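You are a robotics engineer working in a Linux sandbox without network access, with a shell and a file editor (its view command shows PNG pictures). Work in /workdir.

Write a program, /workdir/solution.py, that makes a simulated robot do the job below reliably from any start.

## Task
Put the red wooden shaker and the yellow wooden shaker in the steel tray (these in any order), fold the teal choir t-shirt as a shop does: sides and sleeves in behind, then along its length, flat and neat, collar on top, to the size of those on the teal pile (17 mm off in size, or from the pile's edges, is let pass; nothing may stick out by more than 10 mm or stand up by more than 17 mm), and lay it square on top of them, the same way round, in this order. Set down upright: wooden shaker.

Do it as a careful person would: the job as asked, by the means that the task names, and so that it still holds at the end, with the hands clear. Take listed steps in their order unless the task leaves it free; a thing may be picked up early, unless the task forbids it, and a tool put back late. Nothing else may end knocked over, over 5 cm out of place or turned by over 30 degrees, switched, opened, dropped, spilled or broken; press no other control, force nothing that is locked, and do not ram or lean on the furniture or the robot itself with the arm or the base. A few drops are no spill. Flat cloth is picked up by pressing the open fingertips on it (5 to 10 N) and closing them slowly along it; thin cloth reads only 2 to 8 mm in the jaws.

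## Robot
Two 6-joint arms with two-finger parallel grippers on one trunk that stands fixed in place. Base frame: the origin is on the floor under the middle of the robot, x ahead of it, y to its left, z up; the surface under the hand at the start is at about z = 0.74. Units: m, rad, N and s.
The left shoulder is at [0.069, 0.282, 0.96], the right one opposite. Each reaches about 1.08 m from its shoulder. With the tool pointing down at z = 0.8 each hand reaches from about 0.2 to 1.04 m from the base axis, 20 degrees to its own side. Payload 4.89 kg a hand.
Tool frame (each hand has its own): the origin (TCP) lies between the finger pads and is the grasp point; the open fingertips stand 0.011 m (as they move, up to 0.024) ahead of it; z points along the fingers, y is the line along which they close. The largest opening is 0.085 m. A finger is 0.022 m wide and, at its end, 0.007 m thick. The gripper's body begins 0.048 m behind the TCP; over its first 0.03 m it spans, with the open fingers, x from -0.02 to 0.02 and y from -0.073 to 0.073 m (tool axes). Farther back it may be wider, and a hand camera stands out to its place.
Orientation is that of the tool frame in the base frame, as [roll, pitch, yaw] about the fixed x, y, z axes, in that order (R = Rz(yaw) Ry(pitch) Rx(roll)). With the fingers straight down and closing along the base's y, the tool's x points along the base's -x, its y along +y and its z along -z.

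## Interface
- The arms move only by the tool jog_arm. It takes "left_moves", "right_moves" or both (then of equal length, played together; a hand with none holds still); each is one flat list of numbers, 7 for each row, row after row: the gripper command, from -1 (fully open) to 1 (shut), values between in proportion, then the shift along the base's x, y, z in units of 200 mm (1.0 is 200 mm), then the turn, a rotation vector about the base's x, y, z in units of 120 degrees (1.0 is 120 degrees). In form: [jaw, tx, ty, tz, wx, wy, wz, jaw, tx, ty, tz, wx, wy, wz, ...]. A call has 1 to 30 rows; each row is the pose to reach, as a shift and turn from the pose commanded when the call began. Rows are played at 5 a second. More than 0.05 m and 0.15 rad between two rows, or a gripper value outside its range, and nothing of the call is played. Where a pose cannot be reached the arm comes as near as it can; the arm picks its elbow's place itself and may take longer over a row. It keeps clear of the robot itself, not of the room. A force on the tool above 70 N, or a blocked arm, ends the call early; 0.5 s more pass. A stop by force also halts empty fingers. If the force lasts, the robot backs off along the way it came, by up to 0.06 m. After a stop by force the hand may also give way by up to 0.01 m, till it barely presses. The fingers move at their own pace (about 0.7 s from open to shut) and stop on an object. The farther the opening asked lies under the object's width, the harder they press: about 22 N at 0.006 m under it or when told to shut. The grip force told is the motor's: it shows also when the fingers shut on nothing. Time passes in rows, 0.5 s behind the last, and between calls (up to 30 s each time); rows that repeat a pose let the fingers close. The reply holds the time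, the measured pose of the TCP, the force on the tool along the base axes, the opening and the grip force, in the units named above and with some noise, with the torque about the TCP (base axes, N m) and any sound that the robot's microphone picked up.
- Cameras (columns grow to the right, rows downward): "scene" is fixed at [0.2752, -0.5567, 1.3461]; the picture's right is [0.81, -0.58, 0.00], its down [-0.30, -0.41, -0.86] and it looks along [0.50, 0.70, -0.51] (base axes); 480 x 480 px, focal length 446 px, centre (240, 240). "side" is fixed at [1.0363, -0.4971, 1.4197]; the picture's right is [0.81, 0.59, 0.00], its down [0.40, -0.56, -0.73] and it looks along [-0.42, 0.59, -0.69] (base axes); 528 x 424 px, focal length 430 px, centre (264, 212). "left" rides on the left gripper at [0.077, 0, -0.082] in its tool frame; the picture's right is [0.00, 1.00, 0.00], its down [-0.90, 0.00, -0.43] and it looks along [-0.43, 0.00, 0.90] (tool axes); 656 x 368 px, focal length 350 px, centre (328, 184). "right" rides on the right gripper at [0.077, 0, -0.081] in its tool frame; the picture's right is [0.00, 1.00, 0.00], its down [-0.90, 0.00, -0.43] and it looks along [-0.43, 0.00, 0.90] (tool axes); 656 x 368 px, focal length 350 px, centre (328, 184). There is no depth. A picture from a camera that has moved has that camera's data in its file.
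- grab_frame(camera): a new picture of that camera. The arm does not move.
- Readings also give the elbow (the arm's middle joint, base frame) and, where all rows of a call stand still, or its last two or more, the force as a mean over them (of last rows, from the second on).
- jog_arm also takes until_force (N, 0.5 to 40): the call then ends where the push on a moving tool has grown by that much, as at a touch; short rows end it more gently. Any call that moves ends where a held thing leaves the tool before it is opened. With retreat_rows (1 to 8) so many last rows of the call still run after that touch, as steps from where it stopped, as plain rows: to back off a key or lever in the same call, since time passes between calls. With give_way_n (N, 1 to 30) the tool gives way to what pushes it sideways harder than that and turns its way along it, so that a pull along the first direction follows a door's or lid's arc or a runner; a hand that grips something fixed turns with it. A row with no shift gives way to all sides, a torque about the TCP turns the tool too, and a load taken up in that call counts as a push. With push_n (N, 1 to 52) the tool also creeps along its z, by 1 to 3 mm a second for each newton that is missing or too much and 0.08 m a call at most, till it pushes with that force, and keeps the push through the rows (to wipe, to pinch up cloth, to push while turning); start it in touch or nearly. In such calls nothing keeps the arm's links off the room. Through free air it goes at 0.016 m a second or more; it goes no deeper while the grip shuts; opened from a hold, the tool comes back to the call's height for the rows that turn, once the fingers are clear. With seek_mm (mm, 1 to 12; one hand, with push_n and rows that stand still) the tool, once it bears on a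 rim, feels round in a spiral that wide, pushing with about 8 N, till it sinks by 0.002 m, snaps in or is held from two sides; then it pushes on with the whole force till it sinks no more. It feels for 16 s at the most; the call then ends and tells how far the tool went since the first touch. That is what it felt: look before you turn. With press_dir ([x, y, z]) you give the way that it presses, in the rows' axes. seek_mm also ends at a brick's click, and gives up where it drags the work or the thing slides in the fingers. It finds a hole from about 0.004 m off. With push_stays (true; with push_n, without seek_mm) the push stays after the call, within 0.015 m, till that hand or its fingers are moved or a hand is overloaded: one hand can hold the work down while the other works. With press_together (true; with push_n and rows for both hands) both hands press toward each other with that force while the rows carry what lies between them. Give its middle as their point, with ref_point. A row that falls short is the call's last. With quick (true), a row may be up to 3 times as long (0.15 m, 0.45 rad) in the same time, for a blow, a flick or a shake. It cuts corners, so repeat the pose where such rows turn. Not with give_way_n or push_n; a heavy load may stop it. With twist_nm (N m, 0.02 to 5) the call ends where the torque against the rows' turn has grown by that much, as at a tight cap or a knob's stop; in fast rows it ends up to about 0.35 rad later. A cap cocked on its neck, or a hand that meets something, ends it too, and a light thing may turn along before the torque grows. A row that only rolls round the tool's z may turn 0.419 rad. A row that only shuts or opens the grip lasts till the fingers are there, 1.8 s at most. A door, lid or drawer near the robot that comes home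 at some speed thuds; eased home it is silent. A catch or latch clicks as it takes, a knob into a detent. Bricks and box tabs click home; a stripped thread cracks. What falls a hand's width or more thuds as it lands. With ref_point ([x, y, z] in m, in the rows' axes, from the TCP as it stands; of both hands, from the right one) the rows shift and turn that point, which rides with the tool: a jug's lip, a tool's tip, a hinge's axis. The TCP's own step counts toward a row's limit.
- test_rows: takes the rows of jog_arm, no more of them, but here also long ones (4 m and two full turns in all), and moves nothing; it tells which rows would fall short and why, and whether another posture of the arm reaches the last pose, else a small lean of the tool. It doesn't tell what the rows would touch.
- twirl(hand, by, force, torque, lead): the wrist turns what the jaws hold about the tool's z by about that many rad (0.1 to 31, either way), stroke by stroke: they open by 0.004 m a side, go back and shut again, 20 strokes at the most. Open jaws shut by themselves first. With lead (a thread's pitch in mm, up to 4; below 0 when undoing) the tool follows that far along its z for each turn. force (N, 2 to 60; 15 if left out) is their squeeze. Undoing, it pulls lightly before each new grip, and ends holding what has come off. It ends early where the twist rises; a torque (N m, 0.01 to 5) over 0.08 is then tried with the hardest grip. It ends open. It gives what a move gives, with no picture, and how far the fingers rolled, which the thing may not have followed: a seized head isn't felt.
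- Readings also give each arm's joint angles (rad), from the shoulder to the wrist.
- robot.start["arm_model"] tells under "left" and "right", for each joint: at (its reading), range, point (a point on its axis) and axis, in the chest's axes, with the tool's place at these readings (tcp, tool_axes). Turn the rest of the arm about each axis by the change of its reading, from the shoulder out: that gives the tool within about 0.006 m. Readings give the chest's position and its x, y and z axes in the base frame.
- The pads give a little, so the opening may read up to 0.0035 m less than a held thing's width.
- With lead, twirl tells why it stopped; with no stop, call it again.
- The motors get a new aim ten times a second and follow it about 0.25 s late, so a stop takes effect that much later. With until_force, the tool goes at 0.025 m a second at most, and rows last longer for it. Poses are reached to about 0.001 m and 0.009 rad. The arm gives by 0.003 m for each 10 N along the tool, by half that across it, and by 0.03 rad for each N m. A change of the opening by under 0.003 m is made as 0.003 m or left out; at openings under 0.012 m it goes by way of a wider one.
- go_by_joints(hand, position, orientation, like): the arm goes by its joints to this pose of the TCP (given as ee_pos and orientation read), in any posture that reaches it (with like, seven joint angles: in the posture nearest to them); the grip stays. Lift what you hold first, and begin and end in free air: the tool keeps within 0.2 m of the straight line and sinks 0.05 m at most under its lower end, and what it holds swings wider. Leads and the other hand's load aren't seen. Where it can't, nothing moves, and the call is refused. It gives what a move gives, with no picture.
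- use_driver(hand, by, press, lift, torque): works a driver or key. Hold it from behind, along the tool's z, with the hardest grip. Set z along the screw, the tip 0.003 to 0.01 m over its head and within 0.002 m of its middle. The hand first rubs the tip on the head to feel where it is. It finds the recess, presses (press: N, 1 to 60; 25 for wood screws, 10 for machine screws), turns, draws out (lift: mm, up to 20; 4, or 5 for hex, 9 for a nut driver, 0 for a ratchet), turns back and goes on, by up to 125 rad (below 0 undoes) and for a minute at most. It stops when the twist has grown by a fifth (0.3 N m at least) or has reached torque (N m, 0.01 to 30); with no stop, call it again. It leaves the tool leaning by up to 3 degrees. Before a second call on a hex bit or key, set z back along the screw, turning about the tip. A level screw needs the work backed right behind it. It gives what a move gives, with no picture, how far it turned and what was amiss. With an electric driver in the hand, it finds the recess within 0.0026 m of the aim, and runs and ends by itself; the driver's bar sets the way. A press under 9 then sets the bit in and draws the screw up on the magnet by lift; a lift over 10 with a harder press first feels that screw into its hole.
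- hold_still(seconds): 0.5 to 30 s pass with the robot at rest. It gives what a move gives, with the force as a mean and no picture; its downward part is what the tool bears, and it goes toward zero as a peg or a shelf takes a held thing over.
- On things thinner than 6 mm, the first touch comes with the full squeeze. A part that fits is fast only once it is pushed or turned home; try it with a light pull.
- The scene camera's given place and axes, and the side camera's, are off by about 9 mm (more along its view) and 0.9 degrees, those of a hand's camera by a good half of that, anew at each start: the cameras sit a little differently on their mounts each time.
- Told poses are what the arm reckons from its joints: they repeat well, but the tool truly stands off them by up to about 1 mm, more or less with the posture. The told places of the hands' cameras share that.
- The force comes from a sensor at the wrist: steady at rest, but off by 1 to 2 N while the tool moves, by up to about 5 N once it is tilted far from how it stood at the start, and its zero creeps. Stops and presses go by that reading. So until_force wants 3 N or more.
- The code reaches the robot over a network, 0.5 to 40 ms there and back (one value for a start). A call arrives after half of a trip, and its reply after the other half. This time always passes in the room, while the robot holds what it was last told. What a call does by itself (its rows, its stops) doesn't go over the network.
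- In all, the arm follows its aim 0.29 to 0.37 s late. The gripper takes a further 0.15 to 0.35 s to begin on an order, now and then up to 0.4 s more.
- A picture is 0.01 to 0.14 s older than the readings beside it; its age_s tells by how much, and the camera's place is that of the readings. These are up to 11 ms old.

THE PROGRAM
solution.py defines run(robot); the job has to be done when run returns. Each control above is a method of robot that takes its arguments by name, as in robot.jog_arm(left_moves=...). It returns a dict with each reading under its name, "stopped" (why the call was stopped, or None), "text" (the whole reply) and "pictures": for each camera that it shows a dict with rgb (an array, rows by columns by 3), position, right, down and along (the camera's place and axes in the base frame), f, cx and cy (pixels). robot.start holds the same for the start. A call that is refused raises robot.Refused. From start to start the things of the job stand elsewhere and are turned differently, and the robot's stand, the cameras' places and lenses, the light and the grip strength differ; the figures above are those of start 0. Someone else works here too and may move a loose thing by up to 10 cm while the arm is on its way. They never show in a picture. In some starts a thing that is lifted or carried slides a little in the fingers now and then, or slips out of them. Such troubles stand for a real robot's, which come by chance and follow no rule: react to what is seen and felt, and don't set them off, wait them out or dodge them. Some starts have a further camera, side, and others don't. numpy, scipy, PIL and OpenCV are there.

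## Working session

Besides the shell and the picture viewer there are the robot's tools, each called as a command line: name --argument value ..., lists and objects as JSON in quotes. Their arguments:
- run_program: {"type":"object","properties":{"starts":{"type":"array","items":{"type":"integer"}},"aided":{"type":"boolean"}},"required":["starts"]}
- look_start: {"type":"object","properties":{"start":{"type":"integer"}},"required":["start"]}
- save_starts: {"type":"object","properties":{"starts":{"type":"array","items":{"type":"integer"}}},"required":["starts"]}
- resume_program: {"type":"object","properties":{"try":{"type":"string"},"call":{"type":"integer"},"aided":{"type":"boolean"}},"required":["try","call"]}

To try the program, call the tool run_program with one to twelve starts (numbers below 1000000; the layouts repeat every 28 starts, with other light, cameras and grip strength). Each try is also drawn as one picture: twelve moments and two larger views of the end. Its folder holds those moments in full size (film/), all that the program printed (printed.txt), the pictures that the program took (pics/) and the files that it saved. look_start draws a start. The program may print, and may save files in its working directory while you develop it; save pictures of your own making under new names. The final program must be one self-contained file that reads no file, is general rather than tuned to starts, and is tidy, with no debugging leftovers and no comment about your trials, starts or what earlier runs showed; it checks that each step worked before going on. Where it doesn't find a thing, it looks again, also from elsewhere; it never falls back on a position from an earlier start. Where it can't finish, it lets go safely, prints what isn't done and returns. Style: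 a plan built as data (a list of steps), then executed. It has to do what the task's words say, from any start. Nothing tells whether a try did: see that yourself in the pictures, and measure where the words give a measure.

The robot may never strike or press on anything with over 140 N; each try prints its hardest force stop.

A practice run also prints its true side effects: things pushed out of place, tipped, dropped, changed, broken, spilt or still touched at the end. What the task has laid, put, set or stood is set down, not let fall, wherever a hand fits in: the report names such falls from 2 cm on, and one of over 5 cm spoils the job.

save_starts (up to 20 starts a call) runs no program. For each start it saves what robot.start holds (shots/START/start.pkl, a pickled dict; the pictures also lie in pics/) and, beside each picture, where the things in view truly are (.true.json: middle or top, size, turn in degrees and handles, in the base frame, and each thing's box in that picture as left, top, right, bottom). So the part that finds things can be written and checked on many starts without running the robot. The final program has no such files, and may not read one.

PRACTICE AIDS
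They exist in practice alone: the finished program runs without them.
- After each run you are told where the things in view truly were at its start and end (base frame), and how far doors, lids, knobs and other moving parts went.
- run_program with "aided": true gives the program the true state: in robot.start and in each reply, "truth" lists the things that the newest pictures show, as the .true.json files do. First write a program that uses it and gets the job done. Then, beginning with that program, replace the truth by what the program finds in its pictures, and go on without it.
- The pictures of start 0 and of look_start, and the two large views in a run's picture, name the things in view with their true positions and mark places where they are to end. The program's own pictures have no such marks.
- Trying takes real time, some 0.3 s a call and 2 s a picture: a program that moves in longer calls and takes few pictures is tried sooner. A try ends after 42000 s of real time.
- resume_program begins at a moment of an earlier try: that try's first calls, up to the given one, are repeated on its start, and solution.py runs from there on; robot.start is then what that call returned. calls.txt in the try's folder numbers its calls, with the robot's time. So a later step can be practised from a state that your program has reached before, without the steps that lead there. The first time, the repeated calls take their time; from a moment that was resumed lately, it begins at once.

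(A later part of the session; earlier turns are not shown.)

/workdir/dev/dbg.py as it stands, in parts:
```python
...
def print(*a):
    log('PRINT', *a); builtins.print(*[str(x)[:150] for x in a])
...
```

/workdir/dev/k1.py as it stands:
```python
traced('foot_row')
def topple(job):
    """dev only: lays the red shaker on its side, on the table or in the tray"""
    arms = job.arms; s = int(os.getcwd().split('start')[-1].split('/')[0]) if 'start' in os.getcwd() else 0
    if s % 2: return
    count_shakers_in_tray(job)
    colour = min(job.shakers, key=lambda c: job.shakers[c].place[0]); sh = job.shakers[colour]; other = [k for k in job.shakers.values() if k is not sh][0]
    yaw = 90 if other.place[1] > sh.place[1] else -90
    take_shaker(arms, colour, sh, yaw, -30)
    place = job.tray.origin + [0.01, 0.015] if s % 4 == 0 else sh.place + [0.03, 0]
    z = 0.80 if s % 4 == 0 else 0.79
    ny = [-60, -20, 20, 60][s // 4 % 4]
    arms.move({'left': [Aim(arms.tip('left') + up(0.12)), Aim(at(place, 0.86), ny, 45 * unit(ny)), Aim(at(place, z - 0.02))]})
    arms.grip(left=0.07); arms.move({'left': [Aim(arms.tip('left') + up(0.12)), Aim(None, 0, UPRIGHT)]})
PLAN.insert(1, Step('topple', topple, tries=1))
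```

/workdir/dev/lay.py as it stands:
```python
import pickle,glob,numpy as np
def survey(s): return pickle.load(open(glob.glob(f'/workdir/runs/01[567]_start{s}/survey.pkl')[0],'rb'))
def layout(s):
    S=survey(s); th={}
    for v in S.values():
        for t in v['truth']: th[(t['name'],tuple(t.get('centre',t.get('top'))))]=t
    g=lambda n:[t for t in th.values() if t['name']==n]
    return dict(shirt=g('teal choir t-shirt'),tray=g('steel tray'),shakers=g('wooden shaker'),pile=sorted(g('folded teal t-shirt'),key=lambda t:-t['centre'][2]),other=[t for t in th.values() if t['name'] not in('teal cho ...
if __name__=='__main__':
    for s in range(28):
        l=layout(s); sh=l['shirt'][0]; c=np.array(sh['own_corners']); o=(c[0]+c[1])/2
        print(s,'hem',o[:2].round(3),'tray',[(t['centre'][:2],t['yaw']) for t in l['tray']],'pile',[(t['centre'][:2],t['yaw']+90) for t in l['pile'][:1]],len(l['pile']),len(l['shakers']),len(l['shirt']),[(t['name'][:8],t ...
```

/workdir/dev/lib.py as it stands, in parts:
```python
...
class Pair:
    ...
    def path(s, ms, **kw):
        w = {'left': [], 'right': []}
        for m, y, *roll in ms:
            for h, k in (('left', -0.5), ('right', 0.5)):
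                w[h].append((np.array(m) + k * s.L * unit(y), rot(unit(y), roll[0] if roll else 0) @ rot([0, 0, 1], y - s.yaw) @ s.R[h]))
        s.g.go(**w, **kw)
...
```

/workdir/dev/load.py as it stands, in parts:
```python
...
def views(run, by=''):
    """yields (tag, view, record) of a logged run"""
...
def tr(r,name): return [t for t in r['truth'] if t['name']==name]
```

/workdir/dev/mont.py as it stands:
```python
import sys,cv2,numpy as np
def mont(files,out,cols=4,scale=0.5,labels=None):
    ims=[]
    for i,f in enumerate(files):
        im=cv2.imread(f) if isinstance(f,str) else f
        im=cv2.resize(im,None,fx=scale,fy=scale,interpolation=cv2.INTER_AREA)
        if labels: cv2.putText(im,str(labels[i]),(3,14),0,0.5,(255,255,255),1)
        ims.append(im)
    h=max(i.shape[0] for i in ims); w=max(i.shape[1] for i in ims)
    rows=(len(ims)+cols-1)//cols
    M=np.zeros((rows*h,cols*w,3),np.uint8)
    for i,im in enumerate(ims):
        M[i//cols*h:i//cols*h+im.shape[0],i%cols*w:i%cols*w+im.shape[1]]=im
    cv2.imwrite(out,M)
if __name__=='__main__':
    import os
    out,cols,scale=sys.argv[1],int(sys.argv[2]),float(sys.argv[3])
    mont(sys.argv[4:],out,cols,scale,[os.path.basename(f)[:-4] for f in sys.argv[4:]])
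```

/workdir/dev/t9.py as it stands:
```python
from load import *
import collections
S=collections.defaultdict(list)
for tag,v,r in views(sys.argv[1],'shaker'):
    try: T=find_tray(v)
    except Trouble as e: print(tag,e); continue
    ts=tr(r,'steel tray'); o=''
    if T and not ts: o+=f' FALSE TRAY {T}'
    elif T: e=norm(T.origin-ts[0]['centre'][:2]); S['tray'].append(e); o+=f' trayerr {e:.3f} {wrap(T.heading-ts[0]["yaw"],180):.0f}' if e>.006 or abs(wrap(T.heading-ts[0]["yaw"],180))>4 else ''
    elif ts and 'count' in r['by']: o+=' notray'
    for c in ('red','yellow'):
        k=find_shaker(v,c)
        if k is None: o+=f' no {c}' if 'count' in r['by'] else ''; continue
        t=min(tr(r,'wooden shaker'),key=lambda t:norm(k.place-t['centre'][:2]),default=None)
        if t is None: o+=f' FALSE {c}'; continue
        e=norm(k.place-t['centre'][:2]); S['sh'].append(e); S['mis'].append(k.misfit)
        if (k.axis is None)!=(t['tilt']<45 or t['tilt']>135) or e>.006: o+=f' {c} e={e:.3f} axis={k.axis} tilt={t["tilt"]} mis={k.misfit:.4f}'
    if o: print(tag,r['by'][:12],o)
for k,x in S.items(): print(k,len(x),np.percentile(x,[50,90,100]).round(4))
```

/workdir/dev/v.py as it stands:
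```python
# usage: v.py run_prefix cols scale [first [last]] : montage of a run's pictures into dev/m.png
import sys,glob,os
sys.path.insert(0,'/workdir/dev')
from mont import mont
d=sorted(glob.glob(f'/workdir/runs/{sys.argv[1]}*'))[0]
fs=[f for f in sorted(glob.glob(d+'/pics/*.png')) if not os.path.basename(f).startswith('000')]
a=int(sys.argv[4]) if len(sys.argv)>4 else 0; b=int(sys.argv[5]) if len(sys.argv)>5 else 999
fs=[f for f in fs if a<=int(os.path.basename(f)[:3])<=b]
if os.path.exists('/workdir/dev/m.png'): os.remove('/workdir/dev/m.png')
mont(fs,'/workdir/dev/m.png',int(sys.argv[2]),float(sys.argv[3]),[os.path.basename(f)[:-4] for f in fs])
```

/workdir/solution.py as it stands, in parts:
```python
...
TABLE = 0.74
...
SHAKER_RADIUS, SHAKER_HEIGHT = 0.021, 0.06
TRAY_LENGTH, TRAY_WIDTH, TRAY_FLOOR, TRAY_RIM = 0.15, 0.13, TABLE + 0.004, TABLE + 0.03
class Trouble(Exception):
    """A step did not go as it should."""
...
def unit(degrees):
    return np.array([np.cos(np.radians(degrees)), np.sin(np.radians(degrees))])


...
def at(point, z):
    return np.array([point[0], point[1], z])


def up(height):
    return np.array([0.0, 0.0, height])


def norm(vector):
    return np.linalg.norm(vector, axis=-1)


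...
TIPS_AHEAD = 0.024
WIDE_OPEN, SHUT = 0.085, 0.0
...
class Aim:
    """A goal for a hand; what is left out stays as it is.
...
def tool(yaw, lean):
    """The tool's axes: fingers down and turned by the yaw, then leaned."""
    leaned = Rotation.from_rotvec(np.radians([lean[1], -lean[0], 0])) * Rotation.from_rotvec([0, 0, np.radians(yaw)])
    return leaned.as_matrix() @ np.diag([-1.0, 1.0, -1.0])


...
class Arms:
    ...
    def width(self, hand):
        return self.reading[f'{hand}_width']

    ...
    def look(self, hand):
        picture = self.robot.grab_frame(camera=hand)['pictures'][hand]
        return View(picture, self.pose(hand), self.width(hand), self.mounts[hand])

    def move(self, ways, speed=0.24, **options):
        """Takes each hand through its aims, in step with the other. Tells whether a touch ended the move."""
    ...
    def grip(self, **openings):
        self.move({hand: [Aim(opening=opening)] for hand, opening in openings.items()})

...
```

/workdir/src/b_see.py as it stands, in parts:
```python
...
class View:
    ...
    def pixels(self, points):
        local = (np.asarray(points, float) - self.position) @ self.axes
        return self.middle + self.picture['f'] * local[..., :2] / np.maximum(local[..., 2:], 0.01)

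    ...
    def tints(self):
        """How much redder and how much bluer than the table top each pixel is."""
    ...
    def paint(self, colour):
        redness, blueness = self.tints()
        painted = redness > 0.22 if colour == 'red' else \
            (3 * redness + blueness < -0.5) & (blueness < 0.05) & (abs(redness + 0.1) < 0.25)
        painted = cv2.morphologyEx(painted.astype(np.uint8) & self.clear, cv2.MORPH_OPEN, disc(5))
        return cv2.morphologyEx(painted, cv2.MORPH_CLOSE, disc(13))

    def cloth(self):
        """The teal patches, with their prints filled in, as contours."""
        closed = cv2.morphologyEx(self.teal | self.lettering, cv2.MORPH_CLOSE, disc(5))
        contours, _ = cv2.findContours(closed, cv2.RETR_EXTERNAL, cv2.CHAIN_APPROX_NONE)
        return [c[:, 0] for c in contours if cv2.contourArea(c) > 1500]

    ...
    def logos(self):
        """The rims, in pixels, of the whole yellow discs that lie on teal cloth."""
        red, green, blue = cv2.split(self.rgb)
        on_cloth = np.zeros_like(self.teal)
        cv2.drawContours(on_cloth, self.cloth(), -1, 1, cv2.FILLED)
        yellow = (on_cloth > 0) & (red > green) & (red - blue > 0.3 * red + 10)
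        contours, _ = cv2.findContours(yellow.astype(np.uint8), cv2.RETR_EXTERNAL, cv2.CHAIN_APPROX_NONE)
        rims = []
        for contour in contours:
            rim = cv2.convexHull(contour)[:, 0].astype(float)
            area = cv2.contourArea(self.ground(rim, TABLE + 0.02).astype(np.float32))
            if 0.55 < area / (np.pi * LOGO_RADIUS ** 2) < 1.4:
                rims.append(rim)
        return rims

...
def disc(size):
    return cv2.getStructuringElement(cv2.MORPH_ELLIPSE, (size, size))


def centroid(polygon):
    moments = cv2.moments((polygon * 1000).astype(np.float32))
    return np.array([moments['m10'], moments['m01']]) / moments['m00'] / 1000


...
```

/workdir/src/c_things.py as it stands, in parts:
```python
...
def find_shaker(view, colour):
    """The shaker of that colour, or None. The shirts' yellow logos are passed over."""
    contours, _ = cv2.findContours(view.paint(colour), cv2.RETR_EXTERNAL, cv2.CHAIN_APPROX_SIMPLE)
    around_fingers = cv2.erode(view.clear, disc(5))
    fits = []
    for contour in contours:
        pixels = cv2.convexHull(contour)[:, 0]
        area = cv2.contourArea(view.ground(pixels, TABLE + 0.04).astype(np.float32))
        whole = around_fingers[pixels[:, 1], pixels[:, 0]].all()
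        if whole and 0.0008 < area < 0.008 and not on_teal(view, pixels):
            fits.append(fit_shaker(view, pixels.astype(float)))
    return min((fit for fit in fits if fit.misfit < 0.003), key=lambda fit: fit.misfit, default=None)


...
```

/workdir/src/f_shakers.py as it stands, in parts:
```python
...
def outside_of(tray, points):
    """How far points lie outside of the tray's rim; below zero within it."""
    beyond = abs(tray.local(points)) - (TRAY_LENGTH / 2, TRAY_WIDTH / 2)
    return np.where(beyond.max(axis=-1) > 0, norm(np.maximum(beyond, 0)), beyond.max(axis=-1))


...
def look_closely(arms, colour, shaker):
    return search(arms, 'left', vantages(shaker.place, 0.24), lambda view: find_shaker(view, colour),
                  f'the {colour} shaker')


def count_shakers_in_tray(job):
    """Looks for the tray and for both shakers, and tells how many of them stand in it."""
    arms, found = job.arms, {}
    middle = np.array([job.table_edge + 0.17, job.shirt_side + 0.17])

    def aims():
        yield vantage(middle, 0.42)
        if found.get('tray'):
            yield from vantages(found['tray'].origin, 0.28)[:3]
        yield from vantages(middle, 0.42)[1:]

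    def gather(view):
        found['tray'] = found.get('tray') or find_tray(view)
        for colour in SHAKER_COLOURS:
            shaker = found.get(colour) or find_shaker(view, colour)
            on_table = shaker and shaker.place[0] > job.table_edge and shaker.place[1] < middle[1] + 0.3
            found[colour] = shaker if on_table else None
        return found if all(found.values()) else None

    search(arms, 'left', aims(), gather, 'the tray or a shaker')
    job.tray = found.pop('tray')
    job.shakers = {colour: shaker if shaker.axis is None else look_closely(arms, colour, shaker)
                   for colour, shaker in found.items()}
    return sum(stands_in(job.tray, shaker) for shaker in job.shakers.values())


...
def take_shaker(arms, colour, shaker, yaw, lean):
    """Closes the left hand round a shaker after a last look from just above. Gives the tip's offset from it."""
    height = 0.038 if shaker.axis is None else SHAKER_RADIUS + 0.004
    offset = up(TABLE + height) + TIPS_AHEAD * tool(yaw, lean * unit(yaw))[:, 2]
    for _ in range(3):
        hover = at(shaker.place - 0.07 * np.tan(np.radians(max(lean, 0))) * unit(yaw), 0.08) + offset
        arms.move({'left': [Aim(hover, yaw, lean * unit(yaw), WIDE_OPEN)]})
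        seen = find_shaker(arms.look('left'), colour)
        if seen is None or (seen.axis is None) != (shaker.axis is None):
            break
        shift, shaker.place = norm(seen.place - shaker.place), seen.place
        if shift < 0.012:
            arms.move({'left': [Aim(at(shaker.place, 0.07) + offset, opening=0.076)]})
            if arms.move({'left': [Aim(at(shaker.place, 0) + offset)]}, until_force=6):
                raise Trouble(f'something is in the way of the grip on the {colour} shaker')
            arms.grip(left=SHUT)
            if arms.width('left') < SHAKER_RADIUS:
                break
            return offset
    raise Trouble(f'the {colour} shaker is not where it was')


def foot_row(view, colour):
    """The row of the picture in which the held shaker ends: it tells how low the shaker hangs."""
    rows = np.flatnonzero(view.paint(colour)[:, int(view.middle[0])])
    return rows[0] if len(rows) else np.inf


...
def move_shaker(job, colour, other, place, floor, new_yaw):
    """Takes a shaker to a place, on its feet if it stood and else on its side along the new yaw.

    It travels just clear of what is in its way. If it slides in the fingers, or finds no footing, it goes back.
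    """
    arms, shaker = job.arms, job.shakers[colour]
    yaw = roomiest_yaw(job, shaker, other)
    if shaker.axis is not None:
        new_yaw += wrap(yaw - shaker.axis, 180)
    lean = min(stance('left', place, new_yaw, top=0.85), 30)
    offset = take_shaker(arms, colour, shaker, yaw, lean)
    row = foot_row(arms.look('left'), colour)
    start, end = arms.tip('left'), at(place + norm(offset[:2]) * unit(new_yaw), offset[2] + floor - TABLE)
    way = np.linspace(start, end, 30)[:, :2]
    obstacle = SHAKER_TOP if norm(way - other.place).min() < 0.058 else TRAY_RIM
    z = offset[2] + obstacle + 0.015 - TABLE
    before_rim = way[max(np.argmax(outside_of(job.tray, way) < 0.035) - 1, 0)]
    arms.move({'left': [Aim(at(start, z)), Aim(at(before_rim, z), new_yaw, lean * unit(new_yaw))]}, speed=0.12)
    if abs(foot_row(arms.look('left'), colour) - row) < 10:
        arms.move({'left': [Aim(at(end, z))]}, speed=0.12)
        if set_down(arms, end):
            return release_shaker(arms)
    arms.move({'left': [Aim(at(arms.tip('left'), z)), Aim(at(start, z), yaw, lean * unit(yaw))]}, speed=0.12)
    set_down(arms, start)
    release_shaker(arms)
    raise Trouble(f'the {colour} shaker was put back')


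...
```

View /workdir/dev/m.png

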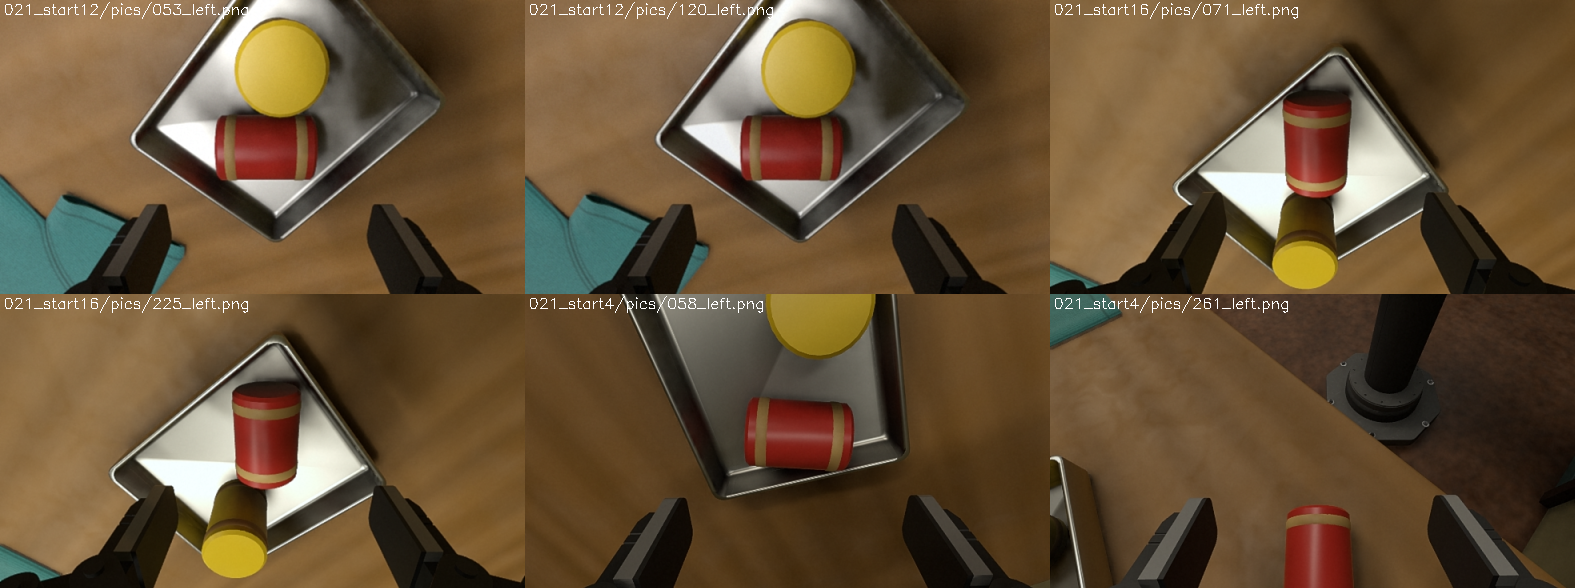

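```bash
cd /workdir; python - <<'E'
import sys; sys.path.insert(0,'dev')
from load import *
ims=[]
for tag,v,r in list(views('021_start12','take_shaker'))[2:3]+list(views('021_start27','take_shaker'))[:3]:
    a,b=v.tints()
    ims.append(np.hstack([v.picture['rgb'],np.dstack([v.paint('red')*255,v.paint('yellow')*255,v.clear*60])])[::2,::2])
    print(tag,find_shaker(v,'red'),find_shaker(v,'yellow'))
    if 'start12' in tag: print([(round(a[p],2),round(b[p],2),v.rgb[p].round()) for p in ((80,350),(185,330),(185,287),(30,600),(200,220))])
cv2.imwrite('dev/m.png',np.vstack([np.hstack(ims[:2]),np.hstack(ims[2:])])[...,::-1])
E
```

```text
021_start12:053 None Shaker(place=array([0.85006285, 0.22979122]), axis=None, misfit=0.0017775918473781536)
[(np.float32(-0.15), np.float32(-0.39), array([209., 178.,  69.], dtype=float32)), (np.float32(0.7), np.float32(0.44), array([141.,  49.,  45.], dtype=float32)), (np.float32(-0.09), np.float32(0.13), array([145., 116.,  77.], dtype=float32)), (np.float32(0.03), np.float32(-0.08), array([94., 66., 34.], dtype=float32)), (np.float32(0.1), np.float32(0.16), array([58., 38., 25.], dtype=float32))]
021_start27:031 None Shaker(place=array([ 0.73075272, -0.02988718]), axis=None, misfit=0.00048324084217120237)
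021_start27:065 Shaker(place=array([ 0.6605356 , -0.05512572]), axis=None, misfit=0.0006436344339183013) None
021_start27:087 None Shaker(place=array([0.92013781, 0.08739658]), axis=None, misfit=0.0017046105986677415)
```

View /workdir/dev/m.png

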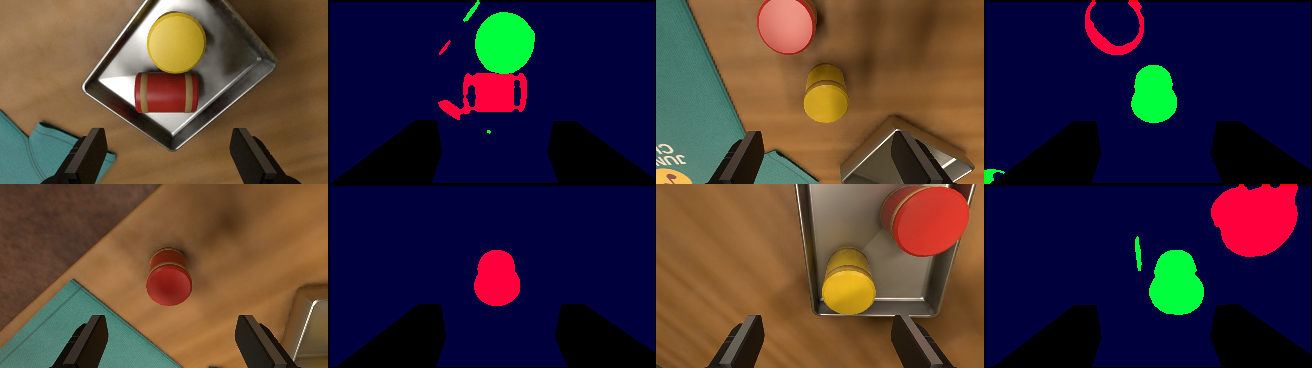

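```bash
cd /workdir; python - <<'E'
s=open('src/c_things.py').read()
old=s[s.index('    contours, _ = cv2.findContours(view.paint(colour)'):s.index('    around_fingers')]
s=s.replace(old,'''    centimetre = disc(int(0.005 * view.picture['f'] / (view.position[2] - TRAY_RIM)) * 2 + 1)
    painted = cv2.morphologyEx(view.paint(colour), cv2.MORPH_CLOSE, centimetre)
    cv2.drawContours(painted, outer_contours(painted), -1, 1, cv2.FILLED)
    contours = outer_contours(cv2.morphologyEx(painted, cv2.MORPH_OPEN, centimetre))
''')
s=s.replace("    around_fingers = cv2.erode(view.clear, disc(5))\n","    around_fingers = cv2.erode(view.clear, disc(7))\n")
open('src/c_things.py','w').write(s)
s=open('src/b_see.py').read()
s=s.replace('''        contours, _ = cv2.findContours(closed, cv2.RETR_EXTERNAL, cv2.CHAIN_APPROX_NONE)
        return [c[:, 0] for c in contours if cv2.contourArea(c) > 1500]''','''        return [contour[:, 0] for contour in outer_contours(closed) if cv2.contourArea(contour) > 1500]''')
s=s.replace('''        contours, _ = cv2.findContours(yellow.astype(np.uint8), cv2.RETR_EXTERNAL, cv2.CHAIN_APPROX_NONE)
        rims = []
        for contour in contours:''','''        rims = []
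        for contour in outer_contours(yellow.astype(np.uint8)):''')
s=s.replace('''def centroid(''','''def outer_contours(mask):
    return cv2.findContours(mask, cv2.RETR_EXTERNAL, cv2.CHAIN_APPROX_NONE)[0]


def centroid(''')
open('src/b_see.py','w').write(s)
s=open('src/f_shakers.py').read()
s=s.replace('''    job.shakers = {colour: shaker if shaker.axis is None else look_closely(arms, colour, shaker)
                   for colour, shaker in found.items()}
''','''    job.shakers = {colour: shaker if shaker.axis is None and outside_of(job.tray, shaker.place) > 0.03
                   else look_closely(arms, colour, shaker) for colour, shaker in found.items()}
''')
a=s.index('    height = 0.038'); b=s.index('def foot_row')
s=s[:a]+'''    along = tool(yaw, lean * unit(yaw))[:, 2]
    offset = up(TABLE + (0.038 if shaker.axis is None else SHAKER_RADIUS + 0.004)) + TIPS_AHEAD * along
    for _ in range(3):
        arms.move({'left': [Aim(at(shaker.place, 0) + offset - 0.09 * along, yaw, lean * unit(yaw), WIDE_OPEN)]})
        seen = find_shaker(arms.look('left'), colour)
        if seen is None or (seen.axis is None) != (shaker.axis is None):
            break
        shift, shaker.place = norm(seen.place - shaker.place), seen.place
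        if shift < 0.012:
            tip = at(shaker.place, 0) + offset
            arms.move({'left': [Aim(tip - 0.07 * along, opening=0.076)]})
            if arms.move({'left': [Aim(tip)]}, until_force=6):
                raise Trouble(f'something is in the way of the grip on the {colour} shaker')
            arms.grip(left=SHUT)
            if arms.width('left') < SHAKER_RADIUS:
                break
            return offset
    raise Trouble(f'the {colour} shaker is not where it was')


'''+s[b:]
s=s.replace("    if abs(foot_row(arms.look('left'), colour) - row) < 10:","    if shaker.axis is not None or abs(foot_row(arms.look('left'), colour) - row) < 10:")
open('src/f_shakers.py','w').write(s)
E
cd dev; python t9.py 021_start1 2>&1 | grep -E "axis|FALSE [ry]|^sh|^mis|^tray" | grep -v "put_shak\|stand_up" | head -20;  python - <<'E'
from load import *
for tag,v,r in list(views('021_start12','take_shaker'))[2:3]: print(tag,find_shaker(v,'red'),find_shaker(v,'yellow'))
E
cd ..; sed -i 's/^    if s % 2: return$//; s/\[s \/\/ 4 % 4\]/[s \/\/ 4 % 4]/' dev/k1.py; cat src/*.py dev/dbg.py dev/k1.py > solution.py
```

```text
021_start14:050 count_shaker  red e=0.006 axis=None tilt=0 mis=0.0007
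021_start14:076 count_shaker  red e=0.006 axis=None tilt=0 mis=0.0008
021_start14:101 count_shaker  red e=0.006 axis=None tilt=0 mis=0.0010
021_start14:149 count_shaker  red e=0.007 axis=None tilt=0 mis=0.0009
021_start14:196 count_shaker  red e=0.006 axis=None tilt=0 mis=0.0008
021_start14:242 count_shaker  red e=0.006 axis=None tilt=0 mis=0.0009
tray 70 [0.0022 0.0037 0.0048]
sh 118 [0.0021 0.0045 0.0065]
mis 118 [0.001  0.002  0.0028]
021_start12:053 None Shaker(place=array([0.85006391, 0.22976006]), axis=None, misfit=0.0017211219925202556)
```

run_program --starts '[2,4,6,12,16]' --aided true

```text
start 2: the program ran to its end; ended at 36 s after 23 calls; force stops 0; side effects: choir yellow was dropped, not set down; wooden shaker was let fall 6 cm into its place; picture: runs/022_start2/film.png
truly, at the start (base frame, m): wooden shaker middle [0.769, 0.044, 0.77], turned -81.0 degrees; choir tray top [0.887, 0.21, 0.744], turned -104.0 degrees; wooden shaker middle [0.659, 0.119, 0.77], turned -114.0 degrees; teal choir t-shirt middle [0.866, -0.153, 0.742], its own corners (two of the hem, then the upper outer ends) [[0.64, 0.02, 0.742], [0.63, -0.312, 0.742], [0.973, -0.409, 0.743], [0.989, 0.095, 0.743]], the middle of its top edge [1.069, -0.16, 0.742], 100% lying open; steel tray middle [0.887, 0.21, 0.755], turned -104.0 degrees
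truly, at the end (base frame, m): wooden shaker middle [0.769, 0.044, 0.77], turned -81.0 degrees; choir tray top [0.887, 0.21, 0.744], turned -104.0 degrees; wooden shaker middle [0.7, 0.111, 0.761], turned -98.0 degrees; teal choir t-shirt middle [0.866, -0.153, 0.742], its own corners (two of the hem, then the upper outer ends) [[0.64, 0.02, 0.742], [0.63, -0.312, 0.742], [0.973, -0.409, 0.743], [0.989, 0.095, 0.743]], the middle of its top edge [1.069, -0.16, 0.742], 100% lying open; steel tray middle [0.887, 0.21, 0.755], turned -104.0 degrees
topple: stopped in row 5 (left hand): the held thing left the tool; the commanded pose is now the measured one
Not done: topple; put the shakers in the tray

start 4: the program ran to its end; ended at 169 s after 105 calls; force stops 0; side effects: none; picture: runs/022_start4/film.png
truly, at the start (base frame, m): wooden shaker middle [0.711, 0.088, 0.77], turned -154.0 degrees; choir tray top [0.861, 0.188, 0.744], turned -104.0 degrees; wooden shaker middle [0.719, 0.255, 0.77], turned -54.0 degrees; teal choir t-shirt middle [0.893, -0.209, 0.742], its own corners (two of the hem, then the upper outer ends) [[0.668, -0.033, 0.742], [0.655, -0.366, 0.742], [0.997, -0.465, 0.743], [1.018, 0.039, 0.743]], the middle of its top edge [1.096, -0.217, 0.742], 100% lying open
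truly, at the end (base frame, m): wooden shaker middle [0.829, 0.17, 0.774], turned -103.0 degrees; choir tray top [0.861, 0.188, 0.744], turned -104.0 degrees; wooden shaker middle [0.89, 0.208, 0.774], turned -55.0 degrees; teal choir t-shirt middle [0.893, -0.209, 0.742], its own corners (two of the hem, then the upper outer ends) [[0.668, -0.033, 0.742], [0.655, -0.366, 0.742], [0.997, -0.465, 0.743], [1.018, 0.039, 0.743]], the middle of its top edge [1.096, -0.217, 0.742], 100% lying open; steel tray middle [0.861, 0.188, 0.755], turned -104.0 degrees
put the shakers in the tray: the yellow shaker was put back
The job is done.

start 6: the program ran to its end; ended at 131 s after 86 calls; force stops 0; side effects: none; picture: runs/022_start6/film.png
truly, at the start (base frame, m): wooden shaker middle [0.727, 0.045, 0.77], turned -112.0 degrees; choir tray top [0.865, 0.194, 0.744], turned -76.0 degrees; wooden shaker middle [0.701, 0.197, 0.77], turned -55.0 degrees; teal choir t-shirt middle [0.862, -0.162, 0.742], its own corners (two of the hem, then the upper outer ends) [[0.625, -0.004, 0.742], [0.637, -0.337, 0.742], [0.986, -0.41, 0.743], [0.968, 0.094, 0.743]], the middle of its top edge [1.065, -0.155, 0.742], 100% lying open; steel tray middle [0.865, 0.194, 0.755], turned -76.0 degrees
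truly, at the end (base frame, m): wooden shaker middle [0.896, 0.178, 0.774], turned -67.0 degrees; choir tray top [0.865, 0.194, 0.744], turned -76.0 degrees; wooden shaker middle [0.834, 0.213, 0.774], turned -128.0 degrees; teal choir t-shirt middle [0.862, -0.162, 0.742], its own corners (two of the hem, then the upper outer ends) [[0.625, -0.004, 0.742], [0.637, -0.337, 0.742], [0.986, -0.41, 0.743], [0.968, 0.094, 0.743]], the middle of its top edge [1.065, -0.155, 0.742], 100% lying open; steel tray middle [0.865, 0.194, 0.755], turned -76.0 degrees
The job is done.

start 12: the program ran to its end; ended at 23 s after 15 calls; force stops 0; side effects: none; picture: runs/022_start12/film.png
truly, at the start (base frame, m): wooden shaker middle [0.643, 0.035, 0.77], turned -109.0 degrees; choir tray top [0.886, 0.217, 0.744], turned -65.0 degrees; wooden shaker middle [0.744, 0.194, 0.77], turned -94.0 degrees; teal choir t-shirt middle [0.873, -0.171, 0.742], its own corners (two of the hem, then the upper outer ends) [[0.637, -0.012, 0.742], [0.647, -0.344, 0.742], [0.995, -0.42, 0.743], [0.98, 0.084, 0.743]], the middle of its top edge [1.076, -0.165, 0.742], 100% lying open
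truly, at the end (base frame, m): wooden shaker middle [0.643, 0.035, 0.77], turned -109.0 degrees; choir tray top [0.886, 0.217, 0.744], turned -65.0 degrees; wooden shaker middle [0.744, 0.194, 0.77], turned -94.0 degrees; teal choir t-shirt middle [0.873, -0.171, 0.742], its own corners (two of the hem, then the upper outer ends) [[0.637, -0.012, 0.742], [0.647, -0.344, 0.742], [0.995, -0.42, 0.743], [0.98, 0.084, 0.743]], the middle of its top edge [1.076, -0.165, 0.742], 100% lying open; steel tray middle [0.886, 0.217, 0.755], turned -65.0 degrees
topple: the red shaker is not where it was
Not done: topple; put the shakers in the tray

start 16: the program ran to its end; ended at 35 s after 27 calls; force stops 0; side effects: none; picture: runs/022_start16/film.png
truly, at the start (base frame, m): wooden shaker middle [0.66, 0.075, 0.77], turned -110.0 degrees; choir tray top [0.857, 0.188, 0.744], turned -103.0 degrees; wooden shaker middle [0.683, 0.211, 0.77], turned -89.0 degrees; teal choir t-shirt middle [0.863, -0.21, 0.742], its own corners (two of the hem, then the upper outer ends) [[0.635, -0.04, 0.742], [0.629, -0.373, 0.742], [0.973, -0.465, 0.743], [0.982, 0.04, 0.743]], the middle of its top edge [1.066, -0.214, 0.742], 100% lying open; steel tray middle [0.857, 0.188, 0.755], turned -103.0 degrees
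truly, at the end (base frame, m): wooden shaker middle [0.66, 0.075, 0.77], turned -110.0 degrees; choir tray top [0.857, 0.188, 0.744], turned -103.0 degrees; wooden shaker middle [0.683, 0.211, 0.77], turned -89.0 degrees; teal choir t-shirt middle [0.863, -0.21, 0.742], its own corners (two of the hem, then the upper outer ends) [[0.635, -0.04, 0.742], [0.629, -0.373, 0.742], [0.973, -0.465, 0.743], [0.982, 0.04, 0.743]], the middle of its top edge [1.066, -0.214, 0.742], 100% lying open; steel tray middle [0.857, 0.188, 0.755], turned -103.0 degrees; folded teal t-shirt middle [0.79, -0.615, 0.771], turned -109.0 degrees; folded teal t-shirt middle [0.788, -0.609, 0.75], turned -112.0 degrees
topple: the red shaker is not where it was
Not done: topple; put the shakers in the tray
```

```bash
cd /workdir; grep -B9 "PRINT put" runs/022_start4/log.txt | cut -c1-150; for s in 4 6; do grep "T wooden" runs/022_start$s/log.txt | tail -8 | awk '{print $4,$5,$6,$7,$8}' | tr '\n' ';'; echo; done; for s in 12 16; do grep -B3 "PRINT topple" runs/022_start$s/log.txt | cut -c1-170; done
```

```text
[32] LOOK left put_shaker_in_tray/move_shaker
     T wooden shake [0.759, 0.23, 0.848] -54.0 0
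      foot_row ['yellow'] -> 184
[33] put_shaker_in_tray/move_shaker t=56.6 real=93 l: [0.877 0.16  0.833] y=-14 l=0 w=0.0411 F=[-0.3, 0.2, -0.5] 
[34] move_shaker/set_down t=59.0 real=97 l: [0.877 0.16  0.798] y=-14 l=0 w=0.0411 F=[0.2, -0.2, 0.2] stopped in row 2 (left hand): the force on the t
[35] put_shaker_in_tray/move_shaker t=61.7 real=102 l: [0.714 0.258 0.833] y=-14 l=0 w=0.0411 F=[0.1, 0.2, -0.6] 
[36] move_shaker/set_down t=65.9 real=109 l: [0.715 0.258 0.754] y=-14 l=0 w=0.0411 F=[0.2, -0.1, 0.7] stopped in row 2 (left hand): the force on the 
[37] move_shaker/release_shaker t=67.2 real=110 l: [0.715 0.258 0.754] y=-14 l=0 w=0.0552 F=[-0.2, 0.1, 0.2] 
[38] move_shaker/release_shaker t=68.5 real=112 l: [0.715 0.258 0.835] y=-14 l=0 w=0.0552 F=[0.0, 0.2, -0.4] 
PRINT put the shakers in the tray: the yellow shaker was put back
[0.845, 0.157, 0.764] -104.0 90;[0.89, 0.208, 0.774] -55.0 0;[0.845, 0.157, 0.764] -103.0 90;[0.689, 0.326, 0.761] -45.0 90;[0.692, 0.331, 0.77] -97.0 180;[0.693, 0.332, 0.77] -97.0 180;[0.768, 0.242, 0.815] -103.0 180;[0.829, 0.17, 0.774] -103.0 180;
[0.786, 0.094, 0.815] -67.0 1;[0.896, 0.178, 0.774] -67.0 0;[0.739, 0.196, 0.761] 80.0 90;[0.698, 0.324, 0.761] 135.0 90;[0.7, 0.328, 0.77] -156.0 180;[0.7, 0.33, 0.77] -156.0 180;[0.756, 0.281, 0.815] -134.0 179;[0.834, 0.213, 0.774] -128.0 180;
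[13] topple/take_shaker t=21.8 real=37 l: [0.643 0.07  0.835] y=90 l=30 w=0.0851 F=[-0.3, -1.9, 0.2] 
[14] LOOK left topple/take_shaker
      find_shaker ['red'] -> None
PRINT topple: the red shaker is not where it was
[25] topple/take_shaker t=33.4 real=56 l: [0.659 0.11  0.835] y=90 l=30 w=0.0852 F=[0.6, 0.7, -0.1] 
[26] LOOK left topple/take_shaker
      find_shaker ['red'] -> None
PRINT topple: the red shaker is not where it was
```

```bash
cd /workdir; python - <<'E'
import sys; sys.path.insert(0,'dev')
from load import *
ims=[]
for run in ('022_start4','022_start6'):
  for tag,v,r in views(run,'take_shaker'):
    t=min(tr(r,'wooden shaker'),key=lambda t:norm(v.pixels(np.array(t['centre']))-(328,180)))
    m=v.pixels(np.array(t['centre']))
    im=cv2.resize(cv2.getRectSubPix(v.picture['rgb'],(160,160),tuple(map(float,m))),(266,266),interpolation=cv2.INTER_CUBIC); cv2.putText(im,f"{tag[9:]} tilt {t['tilt']} {t['yaw']}",(2,12),0,.45,(255,255,255)); ims.append(im)
while len(ims)%6: ims.append(ims[0]*0)
cv2.imwrite('dev/m.png',np.vstack([np.hstack(ims[i:i+6]) for i in range(0,len(ims),6)])[...,::-1])
E
```

```text
(no output)
```

View /workdir/dev/m.png

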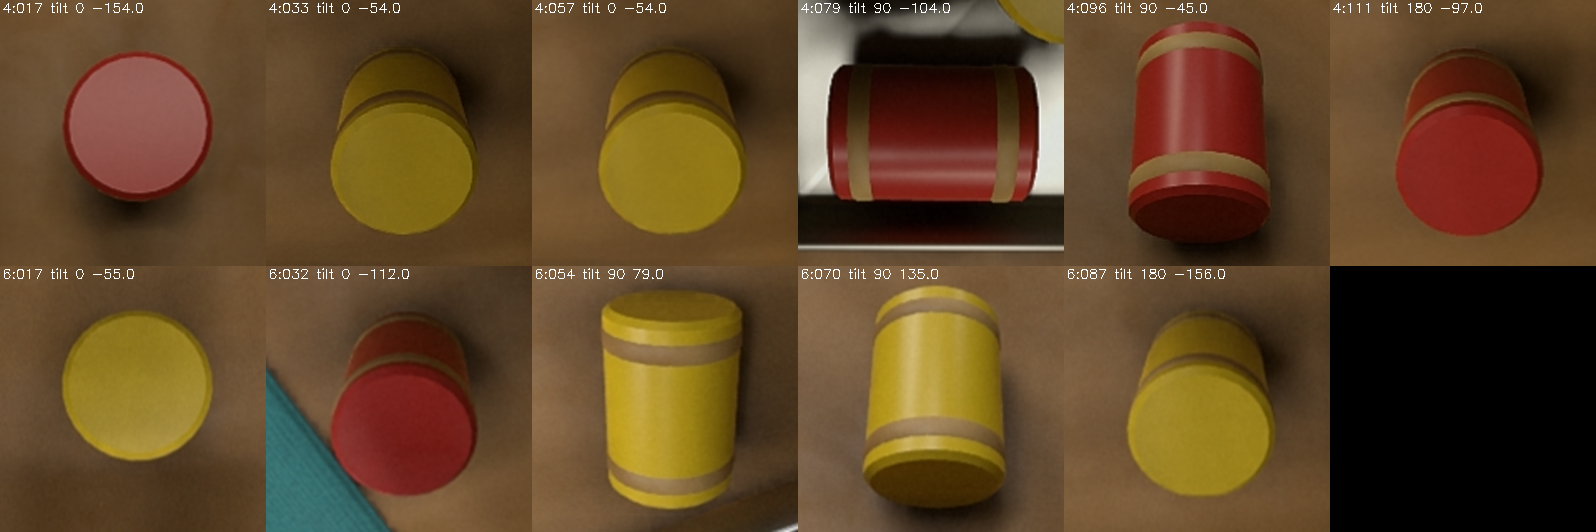

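```bash
cd /workdir; for s in 1 2 6 8 9 13 14 19 23 24 27; do echo $s $(ls runs/019_start$s/pics/*.png | grep -v /000 | wc -l) $(sed -n 2p runs/019_start$s/log.txt) $(grep "shirt" runs/019_start$s/log.txt | tail -1 | sed 's/.*\], //'); done; ls runs/019_start2/pics/*.png | tail -9; python dev/v.py 019_start2 4 0.6 44 99
```

```text
1 16 {'bite': 0.018, 'open': 0.036, 'sweep': 0} 0.786)
2 9 {'bite': 0.011, 'open': 0.028, 'sweep': 1} 0.769)
6 16 {'bite': 0.018, 'open': 0.036, 'sweep': 0} 0.776)
8 16 {'bite': 0.018, 'open': 0.036, 'sweep': 1} 0.798)
9 16 {'bite': 0.018, 'open': 0.036, 'sweep': 0} 0.797)
13 16 {'bite': 0.011, 'open': 0.028, 'sweep': 1} 0.775)
14 16 {'bite': 0.011, 'open': 0.028, 'sweep': 0} 0.798)
19 12 {'bite': 0.011, 'open': 0.028, 'sweep': 1} 0.819)
23 14 {'bite': 0.018, 'open': 0.036, 'sweep': 1} 0.887)
24 9 {'bite': 0.018, 'open': 0.036, 'sweep': 1} 0.77)
27 16 {'bite': 0.011, 'open': 0.028, 'sweep': 0} 0.781)
runs/019_start2/pics/002_left.png
runs/019_start2/pics/020_right.png
runs/019_start2/pics/027_left.png
runs/019_start2/pics/032_left.png
runs/019_start2/pics/034_side.png
runs/019_start2/pics/040_right.png
runs/019_start2/pics/045_left.png
runs/019_start2/pics/047_left.png
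runs/019_start2/pics/053_right.png
```

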